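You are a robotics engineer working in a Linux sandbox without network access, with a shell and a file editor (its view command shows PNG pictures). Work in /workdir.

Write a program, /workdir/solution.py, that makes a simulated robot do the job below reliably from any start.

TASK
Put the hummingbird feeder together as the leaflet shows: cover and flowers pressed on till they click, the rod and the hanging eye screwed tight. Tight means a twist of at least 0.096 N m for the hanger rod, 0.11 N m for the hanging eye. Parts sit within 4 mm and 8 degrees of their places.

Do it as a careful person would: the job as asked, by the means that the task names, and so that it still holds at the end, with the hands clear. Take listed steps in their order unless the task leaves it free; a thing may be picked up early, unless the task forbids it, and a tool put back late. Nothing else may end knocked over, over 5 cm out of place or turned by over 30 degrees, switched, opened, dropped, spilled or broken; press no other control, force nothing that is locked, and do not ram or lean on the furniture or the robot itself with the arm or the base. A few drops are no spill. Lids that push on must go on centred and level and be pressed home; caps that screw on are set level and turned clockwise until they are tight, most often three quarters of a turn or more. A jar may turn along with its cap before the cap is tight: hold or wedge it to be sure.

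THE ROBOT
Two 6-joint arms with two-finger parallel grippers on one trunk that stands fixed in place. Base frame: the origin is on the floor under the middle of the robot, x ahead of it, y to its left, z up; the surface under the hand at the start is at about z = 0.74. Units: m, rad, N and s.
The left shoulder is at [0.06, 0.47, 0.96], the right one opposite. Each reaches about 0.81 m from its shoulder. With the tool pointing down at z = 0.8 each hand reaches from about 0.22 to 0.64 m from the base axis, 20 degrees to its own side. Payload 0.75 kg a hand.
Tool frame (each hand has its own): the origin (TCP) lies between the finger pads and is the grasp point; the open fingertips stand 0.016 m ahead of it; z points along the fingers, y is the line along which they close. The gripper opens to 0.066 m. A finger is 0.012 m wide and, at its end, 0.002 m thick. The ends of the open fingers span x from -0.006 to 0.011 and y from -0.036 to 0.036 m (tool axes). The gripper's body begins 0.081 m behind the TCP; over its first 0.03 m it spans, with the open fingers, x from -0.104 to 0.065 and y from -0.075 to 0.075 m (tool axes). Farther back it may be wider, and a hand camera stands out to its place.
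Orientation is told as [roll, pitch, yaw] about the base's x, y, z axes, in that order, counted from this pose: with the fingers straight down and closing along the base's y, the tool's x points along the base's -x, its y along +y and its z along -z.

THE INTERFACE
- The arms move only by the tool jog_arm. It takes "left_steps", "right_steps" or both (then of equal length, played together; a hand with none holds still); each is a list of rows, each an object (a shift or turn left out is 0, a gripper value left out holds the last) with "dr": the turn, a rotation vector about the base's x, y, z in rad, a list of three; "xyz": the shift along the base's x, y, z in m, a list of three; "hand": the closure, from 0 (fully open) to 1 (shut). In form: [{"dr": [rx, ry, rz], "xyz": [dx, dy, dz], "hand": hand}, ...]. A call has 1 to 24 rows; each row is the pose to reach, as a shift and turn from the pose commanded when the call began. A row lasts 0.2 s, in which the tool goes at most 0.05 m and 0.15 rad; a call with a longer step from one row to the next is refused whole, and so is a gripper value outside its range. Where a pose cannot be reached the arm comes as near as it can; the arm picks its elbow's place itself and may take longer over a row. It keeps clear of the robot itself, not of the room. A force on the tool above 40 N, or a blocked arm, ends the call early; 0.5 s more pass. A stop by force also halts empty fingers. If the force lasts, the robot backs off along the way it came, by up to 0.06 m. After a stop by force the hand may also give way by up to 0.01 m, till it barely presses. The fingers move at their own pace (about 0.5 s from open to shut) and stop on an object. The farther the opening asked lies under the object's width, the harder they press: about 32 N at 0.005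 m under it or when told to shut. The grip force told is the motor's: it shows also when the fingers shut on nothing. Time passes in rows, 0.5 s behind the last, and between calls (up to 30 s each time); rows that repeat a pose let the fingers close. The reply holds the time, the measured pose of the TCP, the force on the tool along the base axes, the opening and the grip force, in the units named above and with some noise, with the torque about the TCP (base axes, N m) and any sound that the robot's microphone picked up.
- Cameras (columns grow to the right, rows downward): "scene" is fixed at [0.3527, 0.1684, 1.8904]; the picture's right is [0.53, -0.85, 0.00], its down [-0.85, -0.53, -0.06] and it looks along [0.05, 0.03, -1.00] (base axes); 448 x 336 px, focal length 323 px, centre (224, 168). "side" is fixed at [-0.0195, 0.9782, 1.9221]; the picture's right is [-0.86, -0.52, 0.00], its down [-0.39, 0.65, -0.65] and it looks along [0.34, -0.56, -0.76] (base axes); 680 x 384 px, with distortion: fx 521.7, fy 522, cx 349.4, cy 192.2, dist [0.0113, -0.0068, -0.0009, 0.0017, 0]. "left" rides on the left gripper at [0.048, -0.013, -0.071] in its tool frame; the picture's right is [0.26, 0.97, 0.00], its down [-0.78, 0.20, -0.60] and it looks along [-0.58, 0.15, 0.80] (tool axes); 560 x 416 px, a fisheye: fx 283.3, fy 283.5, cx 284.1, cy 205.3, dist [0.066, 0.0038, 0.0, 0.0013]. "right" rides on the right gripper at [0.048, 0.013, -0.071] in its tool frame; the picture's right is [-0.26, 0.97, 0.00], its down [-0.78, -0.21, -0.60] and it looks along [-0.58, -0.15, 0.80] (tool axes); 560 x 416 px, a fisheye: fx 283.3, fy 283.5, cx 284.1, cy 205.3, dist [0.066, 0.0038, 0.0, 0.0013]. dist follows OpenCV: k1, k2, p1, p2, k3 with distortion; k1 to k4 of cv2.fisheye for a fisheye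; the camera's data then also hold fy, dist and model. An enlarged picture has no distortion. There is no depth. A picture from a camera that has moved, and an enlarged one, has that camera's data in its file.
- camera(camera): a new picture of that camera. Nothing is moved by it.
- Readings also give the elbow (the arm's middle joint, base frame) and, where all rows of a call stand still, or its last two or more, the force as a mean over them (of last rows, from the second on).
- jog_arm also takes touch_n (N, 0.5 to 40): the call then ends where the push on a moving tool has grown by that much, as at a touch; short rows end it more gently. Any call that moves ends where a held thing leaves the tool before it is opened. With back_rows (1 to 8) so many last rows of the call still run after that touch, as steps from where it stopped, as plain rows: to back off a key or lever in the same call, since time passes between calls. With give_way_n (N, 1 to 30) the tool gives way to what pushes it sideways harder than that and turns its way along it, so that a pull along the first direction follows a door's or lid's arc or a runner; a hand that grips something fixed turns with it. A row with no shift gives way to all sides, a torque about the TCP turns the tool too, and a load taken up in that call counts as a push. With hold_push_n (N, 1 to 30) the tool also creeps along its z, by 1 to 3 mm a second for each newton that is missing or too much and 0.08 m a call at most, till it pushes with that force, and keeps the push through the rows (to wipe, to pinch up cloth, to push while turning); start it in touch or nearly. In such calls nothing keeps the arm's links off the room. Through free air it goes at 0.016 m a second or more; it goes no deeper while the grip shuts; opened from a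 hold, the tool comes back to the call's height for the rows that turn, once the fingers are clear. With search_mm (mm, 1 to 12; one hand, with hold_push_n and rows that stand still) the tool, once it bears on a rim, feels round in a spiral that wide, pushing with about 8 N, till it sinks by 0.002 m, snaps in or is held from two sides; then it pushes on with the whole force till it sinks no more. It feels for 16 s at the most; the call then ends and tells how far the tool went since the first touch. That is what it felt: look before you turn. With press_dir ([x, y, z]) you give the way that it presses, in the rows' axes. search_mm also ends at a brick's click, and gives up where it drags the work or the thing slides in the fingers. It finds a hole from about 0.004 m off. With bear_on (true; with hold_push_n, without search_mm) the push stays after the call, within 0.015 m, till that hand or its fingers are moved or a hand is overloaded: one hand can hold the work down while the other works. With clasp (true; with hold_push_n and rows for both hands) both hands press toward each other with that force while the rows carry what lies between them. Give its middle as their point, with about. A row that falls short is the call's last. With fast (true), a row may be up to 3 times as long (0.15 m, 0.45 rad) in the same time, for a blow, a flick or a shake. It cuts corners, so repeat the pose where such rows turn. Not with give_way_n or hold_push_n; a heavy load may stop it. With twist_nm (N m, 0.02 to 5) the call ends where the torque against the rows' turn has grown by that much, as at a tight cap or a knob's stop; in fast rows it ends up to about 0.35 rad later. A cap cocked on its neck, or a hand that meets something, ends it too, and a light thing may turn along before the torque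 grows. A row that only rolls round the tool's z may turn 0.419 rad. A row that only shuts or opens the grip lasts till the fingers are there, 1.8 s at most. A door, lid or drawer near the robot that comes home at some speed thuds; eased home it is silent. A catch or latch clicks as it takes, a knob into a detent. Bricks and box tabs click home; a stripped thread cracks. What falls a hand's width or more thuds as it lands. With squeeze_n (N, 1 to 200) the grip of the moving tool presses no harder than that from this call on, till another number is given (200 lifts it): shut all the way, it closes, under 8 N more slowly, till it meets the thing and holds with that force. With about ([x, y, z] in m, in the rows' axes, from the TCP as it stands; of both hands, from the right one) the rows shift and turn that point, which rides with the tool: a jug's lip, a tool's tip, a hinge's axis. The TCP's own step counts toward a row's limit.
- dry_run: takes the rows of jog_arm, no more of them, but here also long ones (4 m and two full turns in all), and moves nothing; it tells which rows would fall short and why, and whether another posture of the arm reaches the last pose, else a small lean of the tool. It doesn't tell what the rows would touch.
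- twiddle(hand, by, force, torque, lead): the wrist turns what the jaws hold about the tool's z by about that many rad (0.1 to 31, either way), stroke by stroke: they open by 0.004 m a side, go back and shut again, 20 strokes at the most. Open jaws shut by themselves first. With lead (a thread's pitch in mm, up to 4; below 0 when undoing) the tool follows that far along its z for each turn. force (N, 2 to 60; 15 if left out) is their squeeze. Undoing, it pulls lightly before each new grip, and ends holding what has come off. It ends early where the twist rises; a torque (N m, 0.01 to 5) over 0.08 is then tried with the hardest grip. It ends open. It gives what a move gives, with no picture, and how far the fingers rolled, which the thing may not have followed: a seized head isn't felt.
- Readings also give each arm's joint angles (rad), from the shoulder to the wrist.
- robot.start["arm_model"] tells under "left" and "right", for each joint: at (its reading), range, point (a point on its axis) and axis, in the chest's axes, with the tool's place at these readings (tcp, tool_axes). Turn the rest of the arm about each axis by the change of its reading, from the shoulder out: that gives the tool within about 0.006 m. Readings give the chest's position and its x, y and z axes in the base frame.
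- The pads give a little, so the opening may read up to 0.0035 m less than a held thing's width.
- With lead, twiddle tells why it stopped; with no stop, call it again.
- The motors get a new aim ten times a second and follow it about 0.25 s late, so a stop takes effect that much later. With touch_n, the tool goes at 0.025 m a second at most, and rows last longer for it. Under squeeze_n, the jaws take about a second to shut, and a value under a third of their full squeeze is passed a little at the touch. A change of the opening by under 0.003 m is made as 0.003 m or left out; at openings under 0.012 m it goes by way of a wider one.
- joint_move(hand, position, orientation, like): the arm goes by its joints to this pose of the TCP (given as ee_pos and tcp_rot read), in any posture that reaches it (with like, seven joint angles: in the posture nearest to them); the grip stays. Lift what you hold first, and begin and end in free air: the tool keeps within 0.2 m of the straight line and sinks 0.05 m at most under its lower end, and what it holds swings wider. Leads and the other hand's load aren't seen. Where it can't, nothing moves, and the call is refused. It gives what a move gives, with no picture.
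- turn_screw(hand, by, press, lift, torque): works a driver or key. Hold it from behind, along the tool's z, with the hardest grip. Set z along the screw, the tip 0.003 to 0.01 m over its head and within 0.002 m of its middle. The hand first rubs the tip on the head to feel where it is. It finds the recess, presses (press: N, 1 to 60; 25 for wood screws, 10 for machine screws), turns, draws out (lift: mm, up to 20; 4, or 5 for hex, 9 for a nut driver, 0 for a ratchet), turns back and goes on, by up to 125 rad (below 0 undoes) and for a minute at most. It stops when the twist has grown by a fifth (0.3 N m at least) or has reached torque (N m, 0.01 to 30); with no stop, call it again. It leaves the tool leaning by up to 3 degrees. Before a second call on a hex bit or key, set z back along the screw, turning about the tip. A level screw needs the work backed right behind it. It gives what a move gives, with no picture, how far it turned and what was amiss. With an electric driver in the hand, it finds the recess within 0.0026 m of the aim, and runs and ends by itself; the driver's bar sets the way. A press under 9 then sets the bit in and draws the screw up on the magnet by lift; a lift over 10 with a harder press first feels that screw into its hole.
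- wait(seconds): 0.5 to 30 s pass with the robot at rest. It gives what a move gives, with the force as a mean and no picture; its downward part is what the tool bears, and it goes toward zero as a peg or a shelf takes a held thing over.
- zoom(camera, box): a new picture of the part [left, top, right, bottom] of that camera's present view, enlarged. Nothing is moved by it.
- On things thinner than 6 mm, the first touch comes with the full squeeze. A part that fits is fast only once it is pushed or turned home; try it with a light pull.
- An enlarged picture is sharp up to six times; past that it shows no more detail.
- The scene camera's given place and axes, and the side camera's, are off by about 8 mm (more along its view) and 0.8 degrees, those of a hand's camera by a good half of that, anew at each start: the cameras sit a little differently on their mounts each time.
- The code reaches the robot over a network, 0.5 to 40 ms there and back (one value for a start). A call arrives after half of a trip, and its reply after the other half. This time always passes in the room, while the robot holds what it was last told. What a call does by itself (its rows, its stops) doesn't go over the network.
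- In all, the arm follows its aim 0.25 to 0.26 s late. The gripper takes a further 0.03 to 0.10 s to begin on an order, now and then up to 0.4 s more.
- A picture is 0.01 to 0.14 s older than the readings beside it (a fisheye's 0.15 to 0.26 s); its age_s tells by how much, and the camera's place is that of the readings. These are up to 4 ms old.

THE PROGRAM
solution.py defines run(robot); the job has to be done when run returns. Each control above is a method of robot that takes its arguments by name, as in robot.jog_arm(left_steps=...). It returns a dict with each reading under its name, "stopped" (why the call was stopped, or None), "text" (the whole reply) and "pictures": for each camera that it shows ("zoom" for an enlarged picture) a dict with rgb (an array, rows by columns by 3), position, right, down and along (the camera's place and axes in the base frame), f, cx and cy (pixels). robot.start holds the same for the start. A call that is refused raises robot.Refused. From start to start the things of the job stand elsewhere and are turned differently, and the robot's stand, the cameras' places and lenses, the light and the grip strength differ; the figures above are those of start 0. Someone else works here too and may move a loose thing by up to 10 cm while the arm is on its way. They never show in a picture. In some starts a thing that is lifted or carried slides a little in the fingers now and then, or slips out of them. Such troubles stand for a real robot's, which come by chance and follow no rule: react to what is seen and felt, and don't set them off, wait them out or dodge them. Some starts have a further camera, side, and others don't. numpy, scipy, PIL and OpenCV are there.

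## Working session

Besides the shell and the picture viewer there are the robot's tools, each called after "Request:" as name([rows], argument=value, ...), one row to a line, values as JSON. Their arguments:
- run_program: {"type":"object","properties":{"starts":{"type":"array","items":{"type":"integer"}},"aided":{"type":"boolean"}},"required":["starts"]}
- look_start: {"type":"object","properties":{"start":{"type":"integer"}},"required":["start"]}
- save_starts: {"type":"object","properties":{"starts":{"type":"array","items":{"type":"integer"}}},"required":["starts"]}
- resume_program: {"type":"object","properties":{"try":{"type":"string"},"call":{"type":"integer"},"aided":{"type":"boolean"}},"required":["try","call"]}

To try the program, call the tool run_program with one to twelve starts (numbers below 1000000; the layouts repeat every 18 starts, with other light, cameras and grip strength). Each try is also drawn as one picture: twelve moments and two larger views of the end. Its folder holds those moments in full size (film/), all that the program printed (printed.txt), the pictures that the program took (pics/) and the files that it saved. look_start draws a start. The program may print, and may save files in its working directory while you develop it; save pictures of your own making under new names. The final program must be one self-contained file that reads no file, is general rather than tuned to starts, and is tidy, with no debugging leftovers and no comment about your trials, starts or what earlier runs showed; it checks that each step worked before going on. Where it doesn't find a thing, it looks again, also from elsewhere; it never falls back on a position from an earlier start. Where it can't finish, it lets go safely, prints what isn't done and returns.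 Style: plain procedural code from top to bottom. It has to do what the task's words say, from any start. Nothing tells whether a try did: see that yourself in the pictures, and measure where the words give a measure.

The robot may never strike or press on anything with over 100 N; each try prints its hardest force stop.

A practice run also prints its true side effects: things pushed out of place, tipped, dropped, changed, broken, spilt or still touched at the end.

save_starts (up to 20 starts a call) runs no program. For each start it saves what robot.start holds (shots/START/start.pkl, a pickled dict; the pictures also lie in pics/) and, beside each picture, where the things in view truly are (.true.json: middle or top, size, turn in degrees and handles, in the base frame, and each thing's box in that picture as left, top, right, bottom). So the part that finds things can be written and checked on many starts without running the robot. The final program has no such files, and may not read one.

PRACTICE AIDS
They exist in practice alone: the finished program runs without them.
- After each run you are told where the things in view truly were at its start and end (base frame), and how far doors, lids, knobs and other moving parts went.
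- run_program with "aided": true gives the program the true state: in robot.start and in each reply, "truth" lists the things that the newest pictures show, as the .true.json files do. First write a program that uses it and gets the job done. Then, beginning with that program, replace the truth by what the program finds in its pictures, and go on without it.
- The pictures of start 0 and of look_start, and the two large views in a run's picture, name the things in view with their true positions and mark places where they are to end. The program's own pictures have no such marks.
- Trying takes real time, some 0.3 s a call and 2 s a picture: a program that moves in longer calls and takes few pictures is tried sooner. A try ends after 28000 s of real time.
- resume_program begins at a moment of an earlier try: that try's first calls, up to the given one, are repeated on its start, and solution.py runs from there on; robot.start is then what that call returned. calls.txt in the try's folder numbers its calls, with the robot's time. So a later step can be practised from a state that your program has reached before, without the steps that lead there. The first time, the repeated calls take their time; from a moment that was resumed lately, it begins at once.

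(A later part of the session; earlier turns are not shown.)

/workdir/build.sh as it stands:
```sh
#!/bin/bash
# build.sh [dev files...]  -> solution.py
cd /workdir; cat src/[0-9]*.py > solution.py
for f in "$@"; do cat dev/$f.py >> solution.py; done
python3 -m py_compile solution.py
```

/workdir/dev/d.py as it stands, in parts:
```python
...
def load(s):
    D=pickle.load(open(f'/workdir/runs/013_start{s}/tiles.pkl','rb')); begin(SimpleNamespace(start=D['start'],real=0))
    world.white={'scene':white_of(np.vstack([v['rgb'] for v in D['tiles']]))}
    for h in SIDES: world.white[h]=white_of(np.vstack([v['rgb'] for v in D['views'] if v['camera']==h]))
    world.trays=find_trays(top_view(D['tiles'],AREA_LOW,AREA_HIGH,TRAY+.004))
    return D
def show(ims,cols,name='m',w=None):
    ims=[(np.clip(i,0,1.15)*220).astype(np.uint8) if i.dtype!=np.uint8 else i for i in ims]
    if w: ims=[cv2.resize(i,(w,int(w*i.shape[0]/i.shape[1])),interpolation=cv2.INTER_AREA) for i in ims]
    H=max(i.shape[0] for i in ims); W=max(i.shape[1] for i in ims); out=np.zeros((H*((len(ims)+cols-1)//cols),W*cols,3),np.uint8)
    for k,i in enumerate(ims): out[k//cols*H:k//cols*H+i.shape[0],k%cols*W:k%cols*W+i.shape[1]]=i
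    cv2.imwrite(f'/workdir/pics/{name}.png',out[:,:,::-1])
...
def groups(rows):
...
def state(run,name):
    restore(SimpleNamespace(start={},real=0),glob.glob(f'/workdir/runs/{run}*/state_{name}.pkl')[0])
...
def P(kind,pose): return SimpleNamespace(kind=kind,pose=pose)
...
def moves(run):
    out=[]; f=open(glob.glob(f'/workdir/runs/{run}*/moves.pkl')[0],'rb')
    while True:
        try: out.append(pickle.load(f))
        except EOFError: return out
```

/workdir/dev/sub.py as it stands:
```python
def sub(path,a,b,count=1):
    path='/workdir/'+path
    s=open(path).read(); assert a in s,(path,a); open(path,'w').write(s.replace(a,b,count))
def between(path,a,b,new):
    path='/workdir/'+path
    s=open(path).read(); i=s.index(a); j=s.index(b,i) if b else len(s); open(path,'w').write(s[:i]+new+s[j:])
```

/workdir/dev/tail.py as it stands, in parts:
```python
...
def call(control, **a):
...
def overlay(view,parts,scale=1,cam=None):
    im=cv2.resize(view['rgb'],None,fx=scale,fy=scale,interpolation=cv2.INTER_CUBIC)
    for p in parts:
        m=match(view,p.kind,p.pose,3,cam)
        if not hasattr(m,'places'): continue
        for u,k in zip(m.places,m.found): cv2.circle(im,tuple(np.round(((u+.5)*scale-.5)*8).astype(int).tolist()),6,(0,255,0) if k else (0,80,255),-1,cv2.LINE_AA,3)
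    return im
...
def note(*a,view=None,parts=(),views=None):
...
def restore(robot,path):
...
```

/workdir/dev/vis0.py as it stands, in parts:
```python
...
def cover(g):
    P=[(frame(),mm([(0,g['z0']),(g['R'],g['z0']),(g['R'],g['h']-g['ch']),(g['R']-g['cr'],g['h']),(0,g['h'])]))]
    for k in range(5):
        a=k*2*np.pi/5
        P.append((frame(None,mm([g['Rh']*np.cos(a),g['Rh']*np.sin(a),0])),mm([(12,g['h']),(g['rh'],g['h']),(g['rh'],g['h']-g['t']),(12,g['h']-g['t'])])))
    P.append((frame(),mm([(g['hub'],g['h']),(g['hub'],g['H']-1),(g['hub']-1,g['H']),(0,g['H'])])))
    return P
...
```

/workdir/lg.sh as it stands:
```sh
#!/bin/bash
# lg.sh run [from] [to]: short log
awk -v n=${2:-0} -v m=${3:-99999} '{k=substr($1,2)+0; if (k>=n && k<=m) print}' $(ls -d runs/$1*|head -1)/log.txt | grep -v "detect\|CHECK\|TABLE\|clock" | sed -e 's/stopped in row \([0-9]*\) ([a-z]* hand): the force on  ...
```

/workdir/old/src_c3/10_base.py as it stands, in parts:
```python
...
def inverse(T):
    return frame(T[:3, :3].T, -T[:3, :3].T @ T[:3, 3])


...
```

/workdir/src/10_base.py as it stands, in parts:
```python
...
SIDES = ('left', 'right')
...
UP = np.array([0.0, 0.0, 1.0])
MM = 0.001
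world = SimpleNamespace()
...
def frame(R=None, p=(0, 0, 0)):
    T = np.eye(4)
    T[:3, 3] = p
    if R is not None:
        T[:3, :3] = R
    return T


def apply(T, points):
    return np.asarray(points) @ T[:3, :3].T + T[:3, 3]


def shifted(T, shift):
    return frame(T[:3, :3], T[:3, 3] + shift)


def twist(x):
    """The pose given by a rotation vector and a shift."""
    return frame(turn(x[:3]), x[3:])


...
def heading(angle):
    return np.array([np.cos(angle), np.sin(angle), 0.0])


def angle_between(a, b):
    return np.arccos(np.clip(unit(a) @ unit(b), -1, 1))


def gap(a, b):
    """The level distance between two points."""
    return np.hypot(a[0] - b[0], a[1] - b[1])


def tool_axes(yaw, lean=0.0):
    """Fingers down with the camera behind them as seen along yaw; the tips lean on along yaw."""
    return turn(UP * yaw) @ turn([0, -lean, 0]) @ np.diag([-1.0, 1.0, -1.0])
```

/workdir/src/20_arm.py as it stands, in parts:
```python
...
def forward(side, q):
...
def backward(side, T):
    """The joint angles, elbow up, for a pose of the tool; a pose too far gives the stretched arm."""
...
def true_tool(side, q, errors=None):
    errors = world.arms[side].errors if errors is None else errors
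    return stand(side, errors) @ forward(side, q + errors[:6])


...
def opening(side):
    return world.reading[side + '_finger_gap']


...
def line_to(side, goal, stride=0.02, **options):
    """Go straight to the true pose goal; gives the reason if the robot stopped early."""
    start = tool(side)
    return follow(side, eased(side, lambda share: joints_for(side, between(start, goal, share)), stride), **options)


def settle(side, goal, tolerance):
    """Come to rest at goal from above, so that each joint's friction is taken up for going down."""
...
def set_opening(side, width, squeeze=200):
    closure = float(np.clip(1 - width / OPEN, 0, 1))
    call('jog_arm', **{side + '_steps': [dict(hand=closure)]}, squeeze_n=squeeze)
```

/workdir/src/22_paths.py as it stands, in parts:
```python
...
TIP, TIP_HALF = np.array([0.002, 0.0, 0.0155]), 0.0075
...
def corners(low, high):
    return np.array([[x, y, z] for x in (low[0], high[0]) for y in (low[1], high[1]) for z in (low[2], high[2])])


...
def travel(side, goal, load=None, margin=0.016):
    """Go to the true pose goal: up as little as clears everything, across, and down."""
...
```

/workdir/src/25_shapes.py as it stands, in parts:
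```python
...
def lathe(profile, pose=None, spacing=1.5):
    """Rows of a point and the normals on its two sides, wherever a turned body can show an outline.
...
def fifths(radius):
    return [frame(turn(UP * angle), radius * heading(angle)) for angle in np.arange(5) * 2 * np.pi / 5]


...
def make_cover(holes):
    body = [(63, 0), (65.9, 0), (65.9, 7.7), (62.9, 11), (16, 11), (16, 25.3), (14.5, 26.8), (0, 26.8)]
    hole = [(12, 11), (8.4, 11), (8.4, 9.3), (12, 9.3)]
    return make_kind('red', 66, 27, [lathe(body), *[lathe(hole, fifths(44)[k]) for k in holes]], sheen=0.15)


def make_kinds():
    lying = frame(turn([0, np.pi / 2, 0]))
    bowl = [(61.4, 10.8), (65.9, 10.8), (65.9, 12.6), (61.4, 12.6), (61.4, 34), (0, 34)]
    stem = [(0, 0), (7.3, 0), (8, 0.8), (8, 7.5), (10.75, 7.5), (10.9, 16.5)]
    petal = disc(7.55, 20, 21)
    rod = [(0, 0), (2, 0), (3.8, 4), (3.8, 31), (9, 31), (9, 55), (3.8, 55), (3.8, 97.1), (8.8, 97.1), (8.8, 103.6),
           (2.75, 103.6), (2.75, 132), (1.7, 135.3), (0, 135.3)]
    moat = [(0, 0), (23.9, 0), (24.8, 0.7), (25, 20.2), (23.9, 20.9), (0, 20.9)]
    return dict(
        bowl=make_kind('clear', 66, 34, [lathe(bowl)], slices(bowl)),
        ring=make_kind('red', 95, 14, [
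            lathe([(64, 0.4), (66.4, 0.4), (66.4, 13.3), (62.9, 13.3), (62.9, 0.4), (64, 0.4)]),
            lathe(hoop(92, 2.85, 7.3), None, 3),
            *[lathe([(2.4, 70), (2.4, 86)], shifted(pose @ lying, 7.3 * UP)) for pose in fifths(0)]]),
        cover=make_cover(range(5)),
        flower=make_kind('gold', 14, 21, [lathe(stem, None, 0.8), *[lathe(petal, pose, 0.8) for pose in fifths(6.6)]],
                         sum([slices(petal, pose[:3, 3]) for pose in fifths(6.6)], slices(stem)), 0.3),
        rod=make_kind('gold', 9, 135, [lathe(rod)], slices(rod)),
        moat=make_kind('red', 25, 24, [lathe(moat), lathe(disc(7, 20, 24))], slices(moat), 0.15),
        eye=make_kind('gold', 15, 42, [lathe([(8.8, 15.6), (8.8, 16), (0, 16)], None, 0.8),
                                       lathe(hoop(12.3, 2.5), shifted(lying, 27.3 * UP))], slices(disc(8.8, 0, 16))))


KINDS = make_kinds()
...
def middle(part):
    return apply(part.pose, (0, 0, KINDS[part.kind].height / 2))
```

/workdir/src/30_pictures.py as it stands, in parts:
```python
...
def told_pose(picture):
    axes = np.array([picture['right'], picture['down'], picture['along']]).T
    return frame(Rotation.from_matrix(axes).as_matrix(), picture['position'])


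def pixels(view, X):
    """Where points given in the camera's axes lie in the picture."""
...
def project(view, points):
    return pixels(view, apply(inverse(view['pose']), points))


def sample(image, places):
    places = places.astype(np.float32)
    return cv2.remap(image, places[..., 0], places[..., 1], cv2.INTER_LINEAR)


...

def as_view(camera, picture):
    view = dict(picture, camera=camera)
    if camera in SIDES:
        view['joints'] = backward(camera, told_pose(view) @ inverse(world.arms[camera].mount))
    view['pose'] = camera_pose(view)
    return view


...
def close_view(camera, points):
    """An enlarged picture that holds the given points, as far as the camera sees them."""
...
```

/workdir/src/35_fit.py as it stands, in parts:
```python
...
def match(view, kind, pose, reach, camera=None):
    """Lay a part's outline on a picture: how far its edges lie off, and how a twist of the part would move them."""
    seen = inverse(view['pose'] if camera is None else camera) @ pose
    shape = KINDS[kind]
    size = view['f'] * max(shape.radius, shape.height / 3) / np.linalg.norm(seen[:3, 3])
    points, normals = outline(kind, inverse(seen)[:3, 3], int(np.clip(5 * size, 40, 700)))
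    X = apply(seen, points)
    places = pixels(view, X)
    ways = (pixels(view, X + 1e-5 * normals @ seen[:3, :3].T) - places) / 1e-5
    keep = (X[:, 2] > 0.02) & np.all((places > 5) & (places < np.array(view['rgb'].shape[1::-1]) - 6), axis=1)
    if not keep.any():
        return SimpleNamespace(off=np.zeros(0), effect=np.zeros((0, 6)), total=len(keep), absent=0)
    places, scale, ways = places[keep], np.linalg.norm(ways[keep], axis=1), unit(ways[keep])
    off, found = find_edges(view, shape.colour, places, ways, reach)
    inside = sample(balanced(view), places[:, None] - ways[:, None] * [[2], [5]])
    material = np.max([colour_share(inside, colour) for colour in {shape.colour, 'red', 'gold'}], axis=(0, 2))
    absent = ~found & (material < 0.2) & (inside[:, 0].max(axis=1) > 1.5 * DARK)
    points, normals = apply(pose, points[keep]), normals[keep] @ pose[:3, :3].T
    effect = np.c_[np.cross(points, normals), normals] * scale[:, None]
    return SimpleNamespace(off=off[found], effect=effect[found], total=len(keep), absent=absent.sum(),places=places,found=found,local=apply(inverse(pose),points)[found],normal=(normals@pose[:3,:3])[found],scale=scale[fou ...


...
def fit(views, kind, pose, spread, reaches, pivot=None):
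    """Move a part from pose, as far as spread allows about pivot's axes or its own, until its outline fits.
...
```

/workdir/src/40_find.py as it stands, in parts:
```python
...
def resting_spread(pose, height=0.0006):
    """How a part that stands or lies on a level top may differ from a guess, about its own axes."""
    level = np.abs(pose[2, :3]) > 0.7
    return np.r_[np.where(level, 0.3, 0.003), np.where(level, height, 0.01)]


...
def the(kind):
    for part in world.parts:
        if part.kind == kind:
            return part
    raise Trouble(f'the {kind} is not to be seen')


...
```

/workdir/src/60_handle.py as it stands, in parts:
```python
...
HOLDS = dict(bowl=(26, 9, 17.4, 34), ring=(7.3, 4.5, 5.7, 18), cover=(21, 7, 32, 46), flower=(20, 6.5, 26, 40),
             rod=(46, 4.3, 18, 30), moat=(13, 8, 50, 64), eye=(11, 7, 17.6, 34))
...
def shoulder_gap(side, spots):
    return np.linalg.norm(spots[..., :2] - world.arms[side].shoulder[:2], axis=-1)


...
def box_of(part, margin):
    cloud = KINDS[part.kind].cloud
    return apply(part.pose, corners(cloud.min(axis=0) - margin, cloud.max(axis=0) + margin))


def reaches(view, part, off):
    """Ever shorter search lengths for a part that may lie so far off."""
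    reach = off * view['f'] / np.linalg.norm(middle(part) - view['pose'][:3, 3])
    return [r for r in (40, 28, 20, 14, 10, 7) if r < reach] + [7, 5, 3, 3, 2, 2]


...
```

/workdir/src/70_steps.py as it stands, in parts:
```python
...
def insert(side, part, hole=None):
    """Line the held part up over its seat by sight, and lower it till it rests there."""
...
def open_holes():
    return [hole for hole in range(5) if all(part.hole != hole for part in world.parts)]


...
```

```bash
cd /workdir; cat >> dev/d.py <<'E'
import re
def shots(run,pattern):
    """(call, log line, view, kind, pose, tools) of the logged fits"""
    d=glob.glob(f'/workdir/runs/{run}*')[0]; out=[]
    for line in open(d+'/log.txt'):
        m=re.search(r'(v\d{4}_\d+)$',line.strip())
        if m and re.search(pattern,line):
            v,parts,tools=pickle.load(open(f'{d}/{m.group(1)}.pkl','rb')); n=int(m.group(1)[1:5])
            if 'opening' not in v and v['camera'] in SIDES:
                v['opening']=[float(re.search(r'gap ([\d.]+)',l).group(1)) for l in open(d+'/trace.txt') if int(l[1:l.index(']')])<=n and l.split()[2]==v['camera'][0]][-1]
            out.append((n,line.strip(),v,parts[0][0],parts[0][1],tools))
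    return out
E
cat > dev/x3.py <<'E'
import sys; sys.path.insert(0,'dev')
from d import *
state('039_start6','00')
S={s[0]:s for s in shots('039_start6','locate')}
ims=[]
for n in (223,261,369,209,212,174):
    v=S[n][2]; im=v['rgb'].copy(); half=v['opening']/2
    T=inverse(world.arms[v['camera']].mount@twist(world.arms[v['camera']].errors[12:]))
    for sg in (-1,1):
        pts=[]
        for z,x,y0,y1 in ((0.016,0.007,0.0,0.004),(-0.02,0.017,0.0,0.02),(-0.03,0.021,0.0,0.05),(-0.06,0.03,0.0,0.06)):
            pts+=list(corners((0.002-x,sg*(half+y0),z),(0.002+x,sg*(half+y1),z)))
        X=apply(T,pts); X[:,2]=np.maximum(X[:,2],.003); u=pixels(v,X)
        for a in range(0,32,8):
            cv2.polylines(im,[cv2.convexHull(u[a:a+8].astype(np.int32))],True,(0,255,0),1)
        cv2.polylines(im,[cv2.convexHull(u.astype(np.int32))],True,(0,255,255),1)
    ims.append(im)
show(ims,3,w=420)
E
python3 dev/x3.py
```

```text
(no output)
```

View /workdir/pics/m.png

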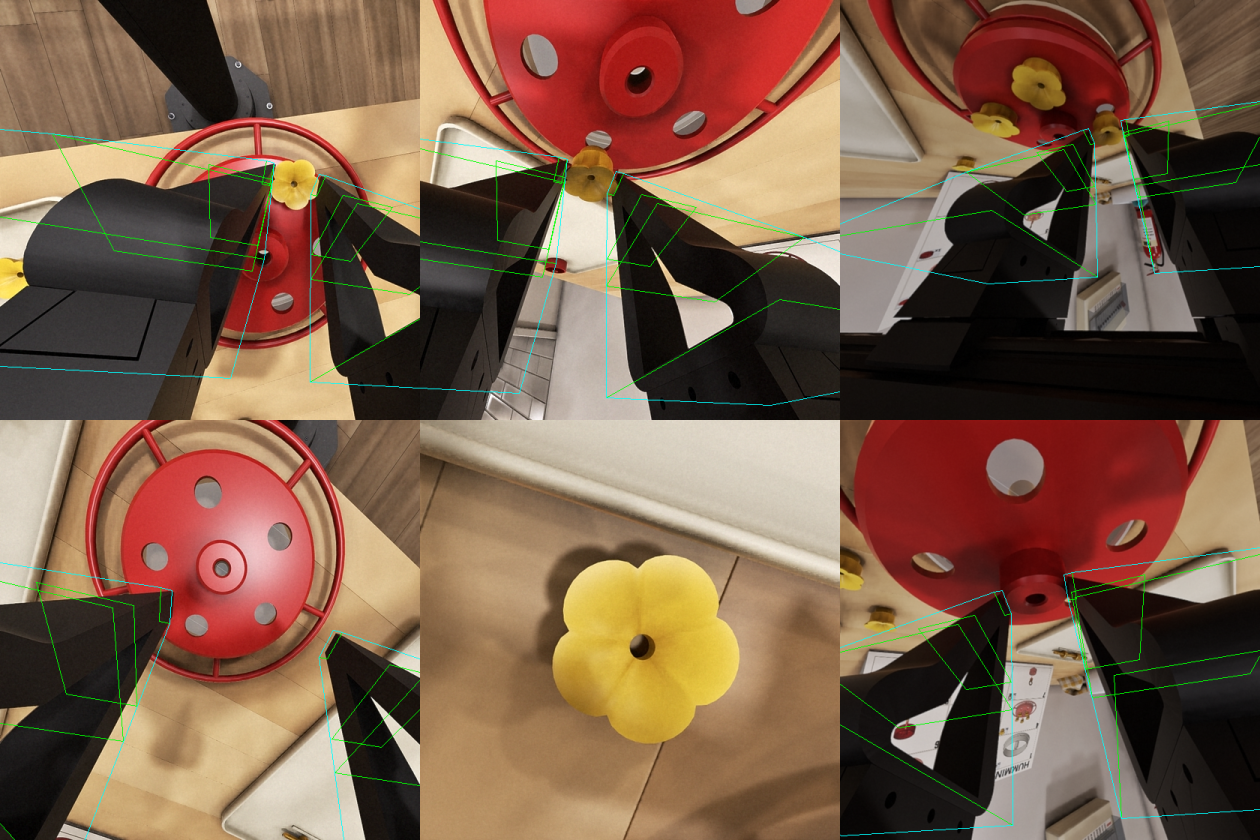

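```bash
cd /workdir; python3 - <<'E'
import sys; sys.path.insert(0,'dev')
from sub import *
sub('src/30_pictures.py','''def as_view(camera, picture):
    view = dict(picture, camera=camera)
    if camera in SIDES:
        view['joints'] = backward(camera, told_pose(view) @ inverse(world.arms[camera].mount))
''','''def finger_mask(view, width):
    """The pixels of a hand camera's picture that its fingers may cover."""
    arm, mask = world.arms[view['camera']], np.zeros(view['rgb'].shape[:2], np.uint8)
    points = np.vstack([corners((TIP[0] - x, width / 2, z), (TIP[0] + x, width / 2 + y, z))
                        for x, y, z in ((0.007, 0.004, 0.016), (0.021, 0.04, -0.03), (0.03, 0.06, -0.06))])
    for way in (1, -1):
        X = np.maximum(apply(inverse(arm.mount @ twist(arm.errors[12:])), points * (1, way, 1)), (-1, -1, 0.003))
        cv2.fillConvexPoly(mask, cv2.convexHull(pixels(view, X).astype(np.int32)), 1)
    return mask


def as_view(camera, picture):
    view = dict(picture, camera=camera)
    if camera in SIDES:
        view['joints'] = backward(camera, told_pose(view) @ inverse(world.arms[camera].mount))
        view['opening'] = opening(camera)
        view['fingers'] = finger_mask(view, opening(camera))
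''')
sub('src/35_fit.py','''    if not keep.any():
        return SimpleNamespace(off=np.zeros(0), effect=np.zeros((0, 6)), total=len(keep), absent=0)''','''    if 'fingers' in view and keep.any():
        keep[keep] = sample(view['fingers'], places[keep, None])[:, 0] == 0
    total = max(keep.sum(), 0.3 * len(keep))
    if not keep.any():
        return SimpleNamespace(off=np.zeros(0), effect=np.zeros((0, 6)), total=total, absent=0)''')
sub('src/35_fit.py','total=len(keep), absent=absent.sum()','total=total, absent=absent.sum()')
sub('dev/d.py',"            out.append((n,line.strip()","            if 'fingers' not in v and v['camera'] in SIDES: v['fingers']=finger_mask(v,v['opening'])\n            out.append((n,line.strip()")
E
./build.sh tail full
cat > dev/x4.py <<'E'
import sys; sys.path.insert(0,'dev')
from d import *
for run in sys.argv[1:]:
    state(run,'03'); KINDS['cover']=make_cover(range(5))
    S=shots(run,'locate'); held={}
    for n,line,v,kind,pose,tools in S:
        if kind!='cover' : held[n]=(kind,pose); continue
        if n not in held or held[n][0]!='flower': continue
        part=P(kind,pose); T=tools[v['camera']]
        p1,s1=fit([v],kind,pose,resting_spread(pose,2e-5)*(.1,.1,1,1,1,1),reaches(v,part,.003))
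        p2,s2=max((fit([v],kind,pose,(.012,.012,.3,.01,.01,.002),reaches(v,part,o)) for o in (.003,.001)),key=lambda r:r[1])
        h=min(fifths(.044),key=lambda f:gap((pose@f)[:3,3],held[n][1][:3,3]))@frame(None,(0,0,.011))
        print(run[4:],n,v['camera'][0],'lean %3.0f'%np.degrees(angle_between(T[:3,2],-UP)),'%.2f %.2f'%(s1,s2),'hole',1000*((p2-p1)@h)[:3,3],'tilt',np.degrees(p2[:2,2]),'z',round(1000*(p2-p1)[2,3],1))
E
python3 dev/x4.py 039_start6 039_start2 039_start1
```

```text
start6 223 l lean  32 0.19 0.40 hole [ 3.4642  8.1315 -3.1645] tilt [ 0.5962 -0.1254] z -3.5
start6 261 l lean  20 0.23 0.49 hole [ 1.0835 -2.0682 -2.0601] tilt [ 0.0806 -0.1396] z -2.0
start6 267 l lean  19 0.32 0.45 hole [ 0.6709 -0.1549 -0.8126] tilt [ 0.0609 -0.0184] z -0.9
start6 323 r lean  20 0.22 0.37 hole [ 0.6811  0.6917 -1.397 ] tilt [-1.0547 -0.7582] z -0.3
start6 326 r lean  19 0.38 0.42 hole [ 0.3798  0.2862 -0.6566] tilt [-0.0591 -0.0822] z -0.5
start6 363 r lean  30 0.14 0.17 hole [ 0.3728  1.5512 -0.8421] tilt [-0.6486  0.6528] z -0.0
start6 369 r lean  29 0.15 0.30 hole [ 2.1516 -1.8051 -2.2965] tilt [-0.0188  0.1471] z -2.1
start2 251 l lean  11 0.39 0.45 hole [ 2.2054  1.1043 -1.4422] tilt [-0.0236  0.0996] z -1.4
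start2 255 l lean  11 0.35 0.34 hole [-0.1249 -0.0914 -0.0788] tilt [0.0568 0.2726] z 0.0
start2 288 l lean  10 0.34 0.52 hole [ 0.1029 -0.7385 -1.9032] tilt [0.5974 0.1225] z -1.8
start2 296 l lean  10 0.29 0.40 hole [-0.1944 -0.292  -1.0758] tilt [0.8898 0.2523] z -1.1
start2 336 l lean  20 0.33 0.49 hole [ 1.6754  1.3277 -1.186 ] tilt [0.1259 0.1967] z -1.2
start2 342 l lean  19 0.39 0.40 hole [-0.2061 -0.1103  0.2783] tilt [-0.0633  0.1718] z 0.2
start2 379 r lean  20 0.38 0.38 hole [-0.0183 -0.1638 -0.4065] tilt [-0.0641 -0.203 ] z -0.2
start2 385 r lean  20 0.27 0.36 hole [-0.1228 -0.1602  0.3375] tilt [-0.0043 -0.3349] z 0.6
start1 212 l lean   0 0.21 0.55 hole [ 0.1449 -0.9135 -3.1015] tilt [0.0795 0.06  ] z -2.9
start1 216 l lean   1 0.29 0.44 hole [ 0.0004 -0.3966 -1.3737] tilt [0.1344 0.3042] z -1.2
start1 249 l lean  10 0.18 0.40 hole [-1.6761 -1.3792 -2.8719] tilt [0.2017 0.1965] z -3.0
start1 255 l lean  10 0.21 0.35 hole [-0.542  -0.4977 -0.9474] tilt [0.2511 0.3679] z -1.2
start1 289 l lean  21 0.48 0.58 hole [ 1.1765  1.08   -2.1995] tilt [-0.0102  0.139 ] z -2.2
start1 296 l lean  20 0.45 0.55 hole [ 0.4739  0.4103 -0.6769] tilt [0.0791 0.0369] z -0.8
start1 348 l lean  41 0.12 0.38 hole [-0.5444 -4.9668 -3.7982] tilt [-0.3744 -0.0141] z -4.0
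start1 383 l lean   1 0.25 0.25 hole [ 0.3742 -0.0291 -1.0077] tilt [-0.1155  0.3124] z -1.1
start1 387 l lean   1 0.24 0.23 hole [-0.2036  0.0397  0.5712] tilt [-0.1653  0.2776] z 0.5
start1 424 l lean  30 0.30 0.35 hole [-1.1342  0.5177 -2.0733] tilt [-0.2583  0.1806] z -2.1
start1 428 l lean  30 0.30 0.31 hole [-0.6201  0.7884 -1.0166] tilt [-0.0187 -0.0804] z -1.0
```

```bash
cd /workdir; grep CHECK runs/039_start1/log.txt | tr '\n' ' '; cat > dev/r15.py <<'E'
def run(robot):
    restore(robot,'/workdir/runs/039_start1/state_04.pkl')
    side='left'; cover=the('cover'); KINDS['cover']=make_cover(open_holes())
    def see(tag):
        v=close_view(side,box_of(cover,.005)); p,s=fit([v],'cover',cover.pose,(.012,.012,.3,.01,.01,.003),(10,7,5,3,3,2,2))
        note(tag,'tool',1000*(true_tool(side,v['joints'])-T)[:3,3],'seen',1000*(p-cover.pose)[:3,3],np.degrees(p[:2,2]),round(s,2),v.get('age_s'))
    set_opening(side,.04)
    T=frame(tool_axes(-.5,.15),middle(cover)+(.03,-.02,.055))
    travel(side,shifted(T,.04*UP))
    for rep in range(2):
        line_to(side,T,.025); see('down')
        for k in range(3): call('wait',seconds=.5); see('wait')
        line_to(side,shifted(T,-.015*UP)); line_to(side,T); see('up')
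        for k in range(2): call('wait',seconds=.5); see('wait')
        settle(side,T,.001); see('settle')
        for k in range(2): call('wait',seconds=.5); see('wait')
        line_to(side,shifted(T,.04*UP))
E
./build.sh tail r15
```

```text
[79] CHECKPOINT 00 [108] CHECKPOINT 01 [139] CHECKPOINT 02 [182] CHECKPOINT 03 [224] CHECKPOINT 04 [264] CHECKPOINT 05 [303] CHECKPOINT 06 [396] CHECKPOINT 07 [439] CHECKPOINT 08 [570] CHECKPOINT 09 [632] CHECKPOINT 10 
```

Request:
resume_program(try="039_start1", call=224)

```text
start 1: the program ran to its end; ended at 417 s after 47 calls; force stops 0; side effects: none; picture: runs/040_start1/film.png
truly, at the start (base frame, m): nectar bowl middle [0.545, 0.22, 0.757], turned -108.0 degrees; perch ring middle [0.493, 0.482, 0.751], turned -87.0 degrees; ant moat middle [0.659, -0.164, 0.756], turned -174.0 degrees; feeder cover middle [0.591, -0.023, 0.757], turned 106.0 degrees; feeding flower middle [0.396, -0.001, 0.754], turned -87.0 degrees; feeding flower middle [0.399, -0.063, 0.754], turned -87.0 degrees; feeding flower middle [0.402, -0.125, 0.754], turned -87.0 degrees; feeding flower middle [0.462, 0.095, 0.75], turned 177.0 degrees; feeding flower middle [0.479, -0.075, 0.754], turned 130.0 degrees; hanger rod middle [0.661, 0.51, 0.753], turned -177.0 degrees; hanging eye middle [0.463, -0.185, 0.765], turned -87.0 degrees; cream parts tray middle [0.519, -0.09, 0.747], turned -87.0 degrees
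truly, at the end (base frame, m): nectar bowl middle [0.428, 0.234, 0.757], turned -108.0 degrees; perch ring middle [0.428, 0.235, 0.759], turned -123.0 degrees; ant moat middle [0.659, -0.164, 0.756], turned -174.0 degrees; feeder cover middle [0.428, 0.234, 0.781], turned -79.0 degrees; feeding flower middle [0.396, -0.001, 0.754], turned -87.0 degrees; feeding flower middle [0.399, -0.063, 0.754], turned -87.0 degrees; feeding flower middle [0.402, -0.125, 0.754], turned -87.0 degrees; feeding flower middle [0.468, 0.216, 0.781], turned -175.0 degrees; feeding flower middle [0.479, -0.075, 0.754], turned 130.0 degrees; hanger rod middle [0.661, 0.51, 0.753], turned -177.0 degrees; hanging eye middle [0.463, -0.185, 0.765], turned -87.0 degrees; cream parts tray middle [0.533, 0.495, 0.747], turned -87.0 degrees; cream parts tray middle [0.519, -0.09, 0.747], turned -87.0 degrees; hummingbird feeder leaflet middle [0.855, 0.294, 0.873], turned -89.0 degrees
```

```bash
cd /workdir; ./lg.sh 040
```

```text
[228] down tool [-1.52 0.64 -1.47] seen [ 2.71 -1.17 -3.2 ] [-0.08 -0.07] 0.56 0.206
[230] wait tool [-1.66 0.76 -1.9 ] seen [ 2.61 -0.95 -0.86] [-0.08 -0.11] 0.55 0.214
[232] wait tool [-2. 0.86 -2.23] seen [ 2.48 -1.02 -0.87] [-0.05 -0.07] 0.54 0.198
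[234] wait tool [-2.23 0.99 -2.57] seen [ 2.43 -1.01 -0.86] [-0.07 -0.06] 0.55 0.206
[237] up tool [ 0.24 -0.02 -1. ] seen [ 2.46 -1.04 1.26] [-0.18 -0.13] 0.53 0.222
[239] wait tool [ 0.61 -0.35 -0.02] seen [ 2.64 -1.22 -0.31] [-0.2 -0.07] 0.55 0.207
[241] wait tool [ 0.87 -0.6 0.53] seen [ 2.72 -1.23 -0.24] [-0.11 -0.05] 0.55 0.215
[243] settle tool [-0.31 0.47 -2.45] seen [ 2.47 -1.21 -1.09] [-0.13 -0.1 ] 0.54 0.224
[245] wait tool [-0.55 0.59 -2.79] seen [ 2.51 -1.16 -0.99] [-0.2 -0.1] 0.53 0.199
[247] wait tool [-0.77 0.54 -2.72] seen [ 2.58 -1.24 -0.6 ] [-0.09 -0.09] 0.55 0.207
[250] down tool [-0.21 0.5 0.3 ] seen [ 2.16 -1.06 -3.79] [-0.07 -0.14] 0.57 0.224
[252] wait tool [-0.55 0.63 -0.14] seen [ 2.74 -0.92 -0.66] [-0.11 -0.12] 0.55 0.208
[254] wait tool [-0.99 0.57 -0.68] seen [ 2.53 -1.04 -0.84] [-0.09 -0.1 ] 0.55 0.216
[256] wait tool [-1.12 0.69 -0.91] seen [ 2.61 -0.98 -0.75] [-0.1 -0.07] 0.55 0.224
[259] up tool [1.63 1.41 1.81] seen [ 2.74 -0.46 1.31] [-0.26 -0.11] 0.55 0.207
[261] wait tool [2.22 1.18 2.58] seen [ 2.75 -0.93 -0.24] [-0.15 -0.05] 0.56 0.215
[263] wait tool [2.48 1.03 3.15] seen [ 2.72 -0.85 -0.2 ] [-0.06 0.02] 0.57 0.223
[266] settle tool [-0.31 0.43 -1.06] seen [ 2.3 -1.25 -0.98] [-0.16 -0.09] 0.54 0.222
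[268] wait tool [-0.72 0.61 -1.86] seen [ 2.49 -1.29 -0.54] [-0.11 -0.06] 0.55 0.206
[270] wait tool [-0.94 0.73 -2.09] seen [ 2.34 -1.17 -0.45] [-0.13 -0.08] 0.55 0.224
```

```bash
cd /workdir; cat > dev/x5.py <<'E'
import sys; sys.path.insert(0,'dev')
from d import *
for run in ('039_start1','039_start2','039_start3','039_start6'):
    state(run,'01'); M=moves(run)
    for line in open(f'runs/{run}/log.txt'):
        m=re.match(r'\[(\d+)\] press (\d+) \{\} \[([^]]*)\] \S+ \[([^]]*)\]',line)
        if not m or int(m.group(2))<10: continue
        n=int(m.group(1)); mv=[x for x in M if x['n']<n][-1]; side=mv['side']; q=mv['q1']
        J=np.array([(forward(side,q+1e-6*e)-forward(side,q))[:3,3]/1e-6 for e in np.eye(6)]).T
        rad=heading(q[0]); F=np.array(eval('['+m.group(4)+']')); d=np.array(m.group(3).split(),float)
        out=[]
        for c in (1,2,4,8):
            f=np.linalg.solve(J@np.diag([1,1,1,c,c,c])@J.T,UP); out.append(f@rad/f[2])
        T=forward(side,q)
        print(run[4:],n,m.group(2),'lean %3.0f reach %.2f'%(np.degrees(np.arcsin(T[:3,2]@rad)),shoulder_gap(side,T[:3,3])),'Frad %5.1f Fz %5.1f slid %4.1f'%(F@rad,F[2],d@rad),'pred',np.round(out,2))
E
python3 dev/x5.py
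```

```text
start1 176 10 lean -43 reach 0.44 Frad -10.0 Fz  13.9 slid  0.7 pred [-0.79 -0.52 -0.18  0.18]
start1 177 16 lean -43 reach 0.44 Frad -13.3 Fz  17.2 slid  0.3 pred [-0.79 -0.52 -0.18  0.18]
start1 178 22 lean -43 reach 0.44 Frad -18.1 Fz  23.9 slid  0.6 pred [-0.79 -0.52 -0.18  0.18]
start1 220 10 lean   2 reach 0.48 Frad  -0.7 Fz  16.8 slid  5.4 pred [-0.86 -0.72 -0.55 -0.38]
start1 299 10 lean -18 reach 0.41 Frad  -1.1 Fz  18.1 slid  1.7 pred [-0.61 -0.47 -0.28 -0.09]
start1 392 10 lean   2 reach 0.41 Frad  -3.3 Fz  17.0 slid  3.0 pred [-0.7  -0.6  -0.47 -0.33]
start2 213 10 lean  30 reach 0.66 Frad  -2.6 Fz   9.9 slid  4.9 pred [-1.72 -1.51 -1.26 -1.03]
start2 214 16 lean  30 reach 0.66 Frad -11.7 Fz  15.5 slid  3.5 pred [-1.72 -1.51 -1.26 -1.03]
start2 215 22 lean  30 reach 0.66 Frad -13.9 Fz  20.5 slid  4.0 pred [-1.72 -1.51 -1.26 -1.03]
start2 216 28 lean  30 reach 0.66 Frad -20.8 Fz  27.2 slid  5.0 pred [-1.72 -1.51 -1.26 -1.03]
start3 178 10 lean -27 reach 0.43 Frad   4.5 Fz  15.1 slid  1.0 pred [-0.67 -0.48 -0.24  0.01]
start3 179 16 lean -27 reach 0.43 Frad  -1.6 Fz  16.5 slid  1.7 pred [-0.67 -0.48 -0.24  0.01]
start3 296 10 lean  11 reach 0.47 Frad  -6.3 Fz  14.7 slid  4.6 pred [-0.87 -0.76 -0.63 -0.49]
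start3 338 10 lean  -1 reach 0.43 Frad  -2.5 Fz  13.1 slid  2.6 pred [-0.71 -0.6  -0.45 -0.3 ]
start3 378 10 lean -20 reach 0.43 Frad  -0.7 Fz  13.9 slid  3.7 pred [-0.65 -0.49 -0.28 -0.07]
start6 188 10 lean  31 reach 0.68 Frad -15.1 Fz  11.9 slid  1.0 pred [-1.89 -1.63 -1.33 -1.06]
start6 189 16 lean  31 reach 0.68 Frad -10.2 Fz  15.5 slid  2.0 pred [-1.89 -1.63 -1.33 -1.06]
start6 190 22 lean  31 reach 0.68 Frad -13.8 Fz  21.3 slid  3.9 pred [-1.89 -1.63 -1.33 -1.06]
start6 377 10 lean  30 reach 0.68 Frad  -1.8 Fz   8.4 slid  5.7 pred [-1.89 -1.62 -1.31 -1.04]
start6 378 16 lean  30 reach 0.68 Frad -11.0 Fz  15.0 slid  3.5 pred [-1.89 -1.62 -1.31 -1.04]
start6 379 22 lean  30 reach 0.68 Frad -11.2 Fz  19.3 slid  3.5 pred [-1.89 -1.62 -1.31 -1.04]
start6 380 28 lean  30 reach 0.68 Frad -22.5 Fz  27.4 slid  6.3 pred [-1.89 -1.62 -1.31 -1.04]
```

```bash
cd /workdir; cat > dev/x6.py <<'E'
import sys; sys.path.insert(0,'dev')
from d import *
rows={}
for run in sys.argv[1:]:
    state(run,'01'); KINDS['cover']=make_cover(range(5))
    for n,line,v,kind,pose,tools in shots(run,'locate'):
        hand=true_tool(v['camera'],v['joints'])
        if abs(v['opening']-HOLDS[kind][2]*MM+.001)>.0035 or kind=='cover' and v['opening']<.028: continue
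        part=P(kind,pose); piv=hand@frame(None,.7*TIP)
        p1,s1=fit([v],kind,pose,(0.02, 0.05, 0.1, 0.002, 0.0005, 0.0003),(5,3,3,2,2),piv)
        p2,s2=fit([v],kind,pose,(0.02, 0.05, 0.1, 0.002, 0.0005, 0.003),(10,7,5,3,3,2,2),piv)
        d=1000*hand[:3,:3].T@(p2-p1)[:3,3]
        rows.setdefault(kind,[]).append('%s:%d %.2f>%.2f (%.1f %.1f %.1f)'%(run[9:],n,s1,s2,*d))
for k in rows: print(k,' | '.join(rows[k][:16]))
E
python3 dev/x6.py 039_start3 039_start1 039_start6 038_start5
```

```text
bowl 3:97 0.81>0.78 (0.0 0.0 0.0) | 1:100 0.95>0.96 (0.0 -0.0 0.0) | 6:96 0.47>0.52 (0.3 0.8 1.4) | 5:94 0.66>0.65 (-0.0 0.0 -0.0)
ring 3:128 0.47>0.45 (0.1 0.7 0.8) | 3:131 0.48>0.49 (-0.0 -0.1 -0.1) | 1:130 0.50>0.50 (0.0 0.1 0.2) | 1:134 0.49>0.53 (0.0 0.0 -0.0) | 6:130 0.51>0.51 (-0.1 -0.2 -0.3) | 6:134 0.52>0.53 (-0.0 -0.1 -0.3) | 5:125 0.52>0.53 (0.0 0.1 0.1) | 5:130 0.50>0.55 (0.4 0.6 0.8)
cover 3:170 0.51>0.50 (-0.0 0.0 0.1) | 3:174 0.59>0.59 (0.0 -0.0 -0.0) | 1:166 0.30>0.30 (-0.0 -0.0 0.0) | 1:170 0.32>0.32 (0.0 -0.0 -0.0) | 6:174 0.57>0.57 (0.0 -0.0 -0.0) | 6:177 0.60>0.60 (0.0 -0.0 -0.0)
flower 3:210 0.93>0.96 (0.3 -0.0 -0.3) | 3:214 0.94>0.94 (0.3 -0.0 -0.3) | 3:249 0.48>0.69 (0.3 0.0 -0.8) | 3:255 0.51>0.63 (0.3 0.0 -0.6) | 3:289 0.94>0.95 (0.2 -0.1 -0.5) | 3:293 0.86>0.89 (0.1 -0.0 -0.3) | 3:326 0.66>0.67 (0.1 -0.1 -0.3) | 3:334 0.64>0.70 (0.1 -0.1 -0.4) | 3:371 0.85>0.87 (0.5 -0.2 -0.6) | 3:375 0.61>0.63 (0.6 -0.1 -0.6) | 1:212 0.97>0.97 (-0.1 0.0 0.2) | 1:216 0.61>0.78 (-0.2 -0.1 0.4) | 1:249 0.83>0.83 (-0.0 0.0 0.1) | 1:255 0.63>0.68 (0.1 -0.0 -0.2) | 1:289 0.77>0.87 (0.3 -0.2 -0.4) | 1:296 0.70>0.72 (0.2 -0.1 -0.3)
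rod 3:408 0.40>0.44 (0.7 0.3 1.0) | 3:411 0.44>0.43 (-0.1 0.3 0.9) | 1:464 0.62>0.61 (-0.3 -0.1 -0.4) | 1:473 0.61>0.62 (-0.1 -0.1 -0.2)
moat 3:537 0.87>0.97 (0.5 0.2 -1.2) | 3:542 0.83>0.95 (0.3 0.1 -0.7) | 1:596 0.82>0.83 (0.3 0.1 -0.6) | 1:620 0.62>0.57 (0.1 -0.0 -0.2) | 1:627 0.47>0.44 (-0.0 0.0 0.0)
eye 3:595 0.00>0.00 (0.0 0.0 0.0) | 3:619 0.39>0.36 (0.4 -0.0 -0.8) | 3:622 0.42>0.45 (0.7 0.4 -0.6) | 1:654 0.00>0.00 (0.0 0.0 0.0) | 1:680 0.00>0.00 (0.0 0.0 0.0) | 1:686 0.00>0.00 (0.0 0.0 0.0)
```

```bash
cd /workdir; cat > dev/x7.py <<'E'
import sys; sys.path.insert(0,'dev')
from d import *
ims=[]
for run,ns in (('039_start3',(583,595,622)),('039_start1',(654,680,686))):
    state(run,'01')
    for n,line,v,kind,pose,tools in shots(run,'locate eye'):
        if n not in ns: continue
        print(line)
        im=overlay(v,[P(kind,pose)]); im[v['fingers']>0,2]+=50
        u=project(v,middle(P(kind,pose))).astype(int); r=int(v['f']*.045/np.linalg.norm(middle(P(kind,pose))-v['pose'][:3,3]))
        ims.append(im[max(0,u[1]-r):u[1]+r,max(0,u[0]-r):u[0]+r])
show(ims,3,w=400)
E
python3 dev/x7.py
```

```text
[583] locate eye 0.4 [-0.51 -0.97  0.  ] [ 0.01 -0.06  7.52] v0583_58
[595] locate eye 0.4 [-0.84 -1.36  0.12] [-2.67  2.48  0.08] v0595_59
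[622] locate eye 0.33 [-0.42  0.46  0.06] [-0.8   0.3  -0.45] v0622_64
[654] locate eye 0.4 [-0.75 -1.    0.  ] [-2.61  2.36 -0.35] v0654_67
[680] locate eye 0.47 [0.23 0.33 0.02] [-1.91 -1.19 -0.13] v0680_70
[686] locate eye 0.49 [ 0.48 -0.26 -0.02] [-0.44 -0.33 -0.17] v0686_72
```

View /workdir/pics/m.png

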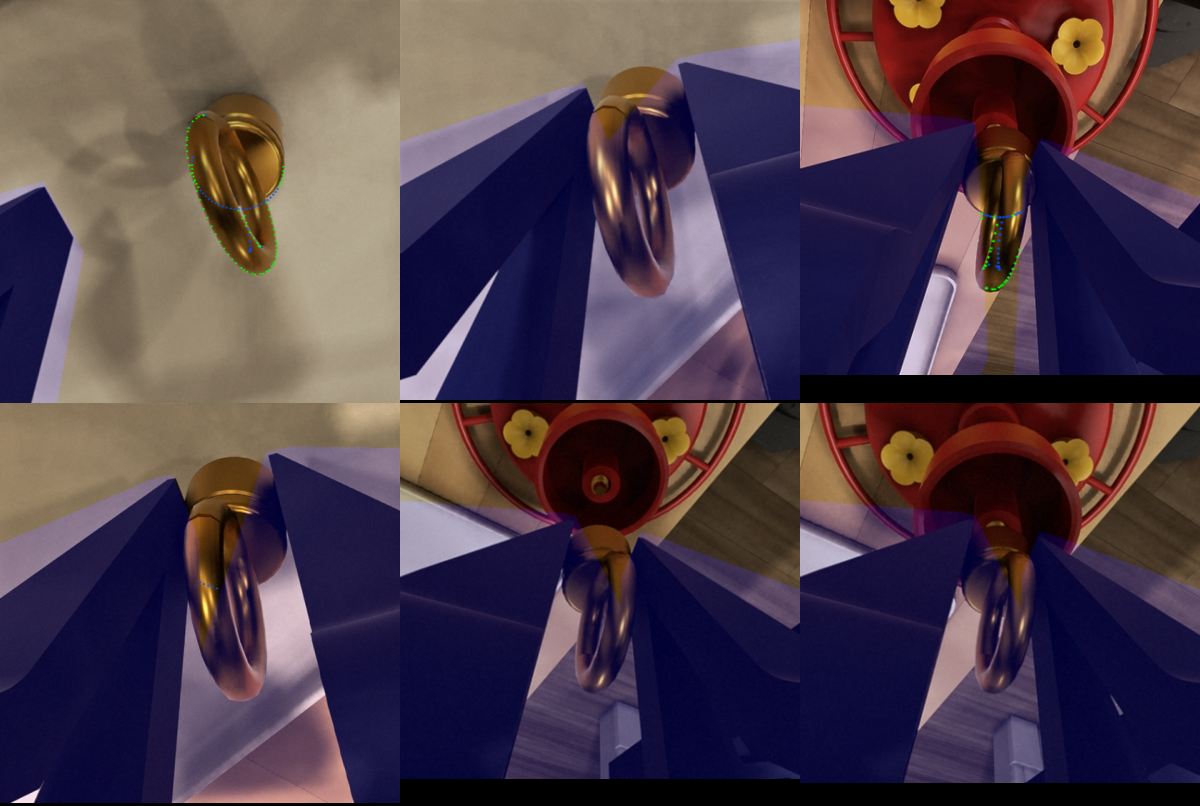

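```bash
cd /workdir; python3 - <<'E'
import sys; sys.path.insert(0,'dev')
from sub import *
between('src/30_pictures.py','def finger_mask','def as_view','''def behind_fingers(view, X):
    """Which points, given in a hand camera's axes, its fingers hide."""
    arm, half = world.arms[view['camera']], view['opening'] / 2 + 0.001
    mount = arm.mount @ twist(arm.errors[12:])
    faces = np.array([[0, -1, 0, half], [0, 1, 0.75, -half - 0.015], [1, 0, 0.3, -0.014], [-1, 0, 0.3, -0.01],
                      [0, 0, 1, -0.0165], [0, 0, -1, -0.06]])
    hidden = np.zeros(len(X), bool)
    for way in (1, -1):
        near, far = [points * (1, way, 1) @ faces[:, :3].T + faces[:, 3] for points in (mount[:3, 3], apply(mount, X))]
        share = near / (near - far + 1e-12)
        hidden |= np.where(far < near, share, 0).max(axis=1) < np.where(far < near, 1, share).min(axis=1)
    return hidden


''')
sub('src/30_pictures.py',"        view['fingers'] = finger_mask(view, opening(camera))\n","")
sub('src/35_fit.py','''    if 'fingers' in view and keep.any():
        keep[keep] = sample(view['fingers'], places[keep, None])[:, 0] == 0
''','''    if view['camera'] in SIDES:
        keep &= ~behind_fingers(view, X)
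''')
sub('dev/d.py',"            if 'fingers' not in v and v['camera'] in SIDES: v['fingers']=finger_mask(v,v['opening'])\n","")
sub('src/25_shapes.py',"[lathe([(8.8, 15.6), (8.8, 16), (0, 16)], None, 0.8),","[lathe([(0, 0), (8.8, 0), (8.8, 0.3)], None, 0.8), lathe([(8.8, 15.7), (8.8, 16), (0, 16)], None, 0.8),")
E
./build.sh tail full
cat > dev/x7.py <<'E'
import sys; sys.path.insert(0,'dev')
from d import *
ims=[]; rows=[]
for run,ns in (('039_start3',(583,595,622)),('039_start1',(654,680,686))):
    state(run,'01')
    for n,line,v,kind,pose,tools in shots(run,'locate eye'):
        hand=true_tool(v['camera'],v['joints'])
        if v['opening']<.02: p,s=fit([v],kind,pose,(0.02, 0.05, 0.1, 0.002, 0.0005, 0.002),(10,7,5,3,3,2,2),hand@frame(None,.7*TIP))
        else: p,s=fit([v],kind,pose,resting_spread(pose,.001),(10,7,5,3,3,2,2))
        print(n,v['opening'],round(s,2),1000*hand[:3,:3].T@(p-pose)[:3,3],1000*(inverse(hand)@p)[:3,3],np.degrees((inverse(hand)@p)[:2,2]))
        if s>.2: rows.append((kind,match(v,kind,p,3)))
        if n not in ns: continue
        im=overlay(v,[P(kind,p)])
        u=project(v,middle(P(kind,pose))).astype(int); r=int(v['f']*.03/np.linalg.norm(middle(P(kind,pose))-v['pose'][:3,3]))
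        ims.append(im[max(0,u[1]-r):u[1]+r,max(0,u[0]-r):u[0]+r])
groups(rows)
show(ims,3,w=330)
E
python3 dev/x7.py
```

```text
566 0.0656 -0.62 [-0.7777  0.2634 -0.0227] [-7.3259 -7.6476 51.9793] [0.4212 1.4133]
583 0.0656 0.4 [ 1.0765  0.4846 -1.5177] [-4.6682 -6.4622 49.8925] [1.1903 2.2361]
595 0.017 0.52 [-0.6455  0.0765  0.1385] [-0.395  -0.115  19.3731] [-1.2795 -0.0291]
602 0.0659 0.43 [-0.0584  0.0145 -0.3981] [16.7416 -0.1182 78.788 ] [-5.7078 -0.5038]
609 0.0659 0.5 [ 0.051   0.0043 -0.2472] [-1.5781  6.0325 51.1949] [ 0.0618 -1.2994]
619 0.017 0.37 [ 0.2041  0.5044 -0.8747] [ 1.0101  0.1234 17.2747] [-0.8335  0.1627]
622 0.017 0.43 [ 0.0646  0.409  -0.0394] [ 0.9409  0.2043 17.8884] [-2.053   0.2616]
646 0.0656 0.43 [ 0.0415  0.1311 -0.4872] [-5.4377 -1.8967 46.3675] [1.2018 1.7414]
654 0.0168 0.51 [-0.5118  0.1868 -0.5181] [ 0.1596  0.2148 18.6516] [-3.1863 -0.6375]
661 0.0658 0.45 [-0.2928 -0.0773  0.5391] [11.5271  0.3411 77.1762] [-5.1541 -0.6552]
668 0.0656 0.41 [-0.5616  0.2202  0.3167] [-7.2131  8.7983 45.1896] [ 1.0094 -2.1583]
680 0.0168 0.19 [-0.1349  0.0229 -0.1771] [-0.545  -0.0509 17.4906] [-2.1252  0.5937]
686 0.0168 0.05 [0.5436 0.12   0.0939] [ 0.0874  0.055  17.9846] [-2.8246  0.5996]
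('eye', 'hoop', 'out') 71 px 0.46 mm 0.08 mad 0.43 sc 7.7
('eye', 'hoop', 'y') 309 px -0.07 mm -0.01 mad 0.38 sc 7.8
('eye', np.float64(8.8), np.float64(0.0)) 182 px -0.02 mm -0.00 mad 0.15 sc 7.1
('eye', np.float64(8.8), np.float64(16.0)) 143 px -0.45 mm -0.07 mad 0.59 sc 7.1
```

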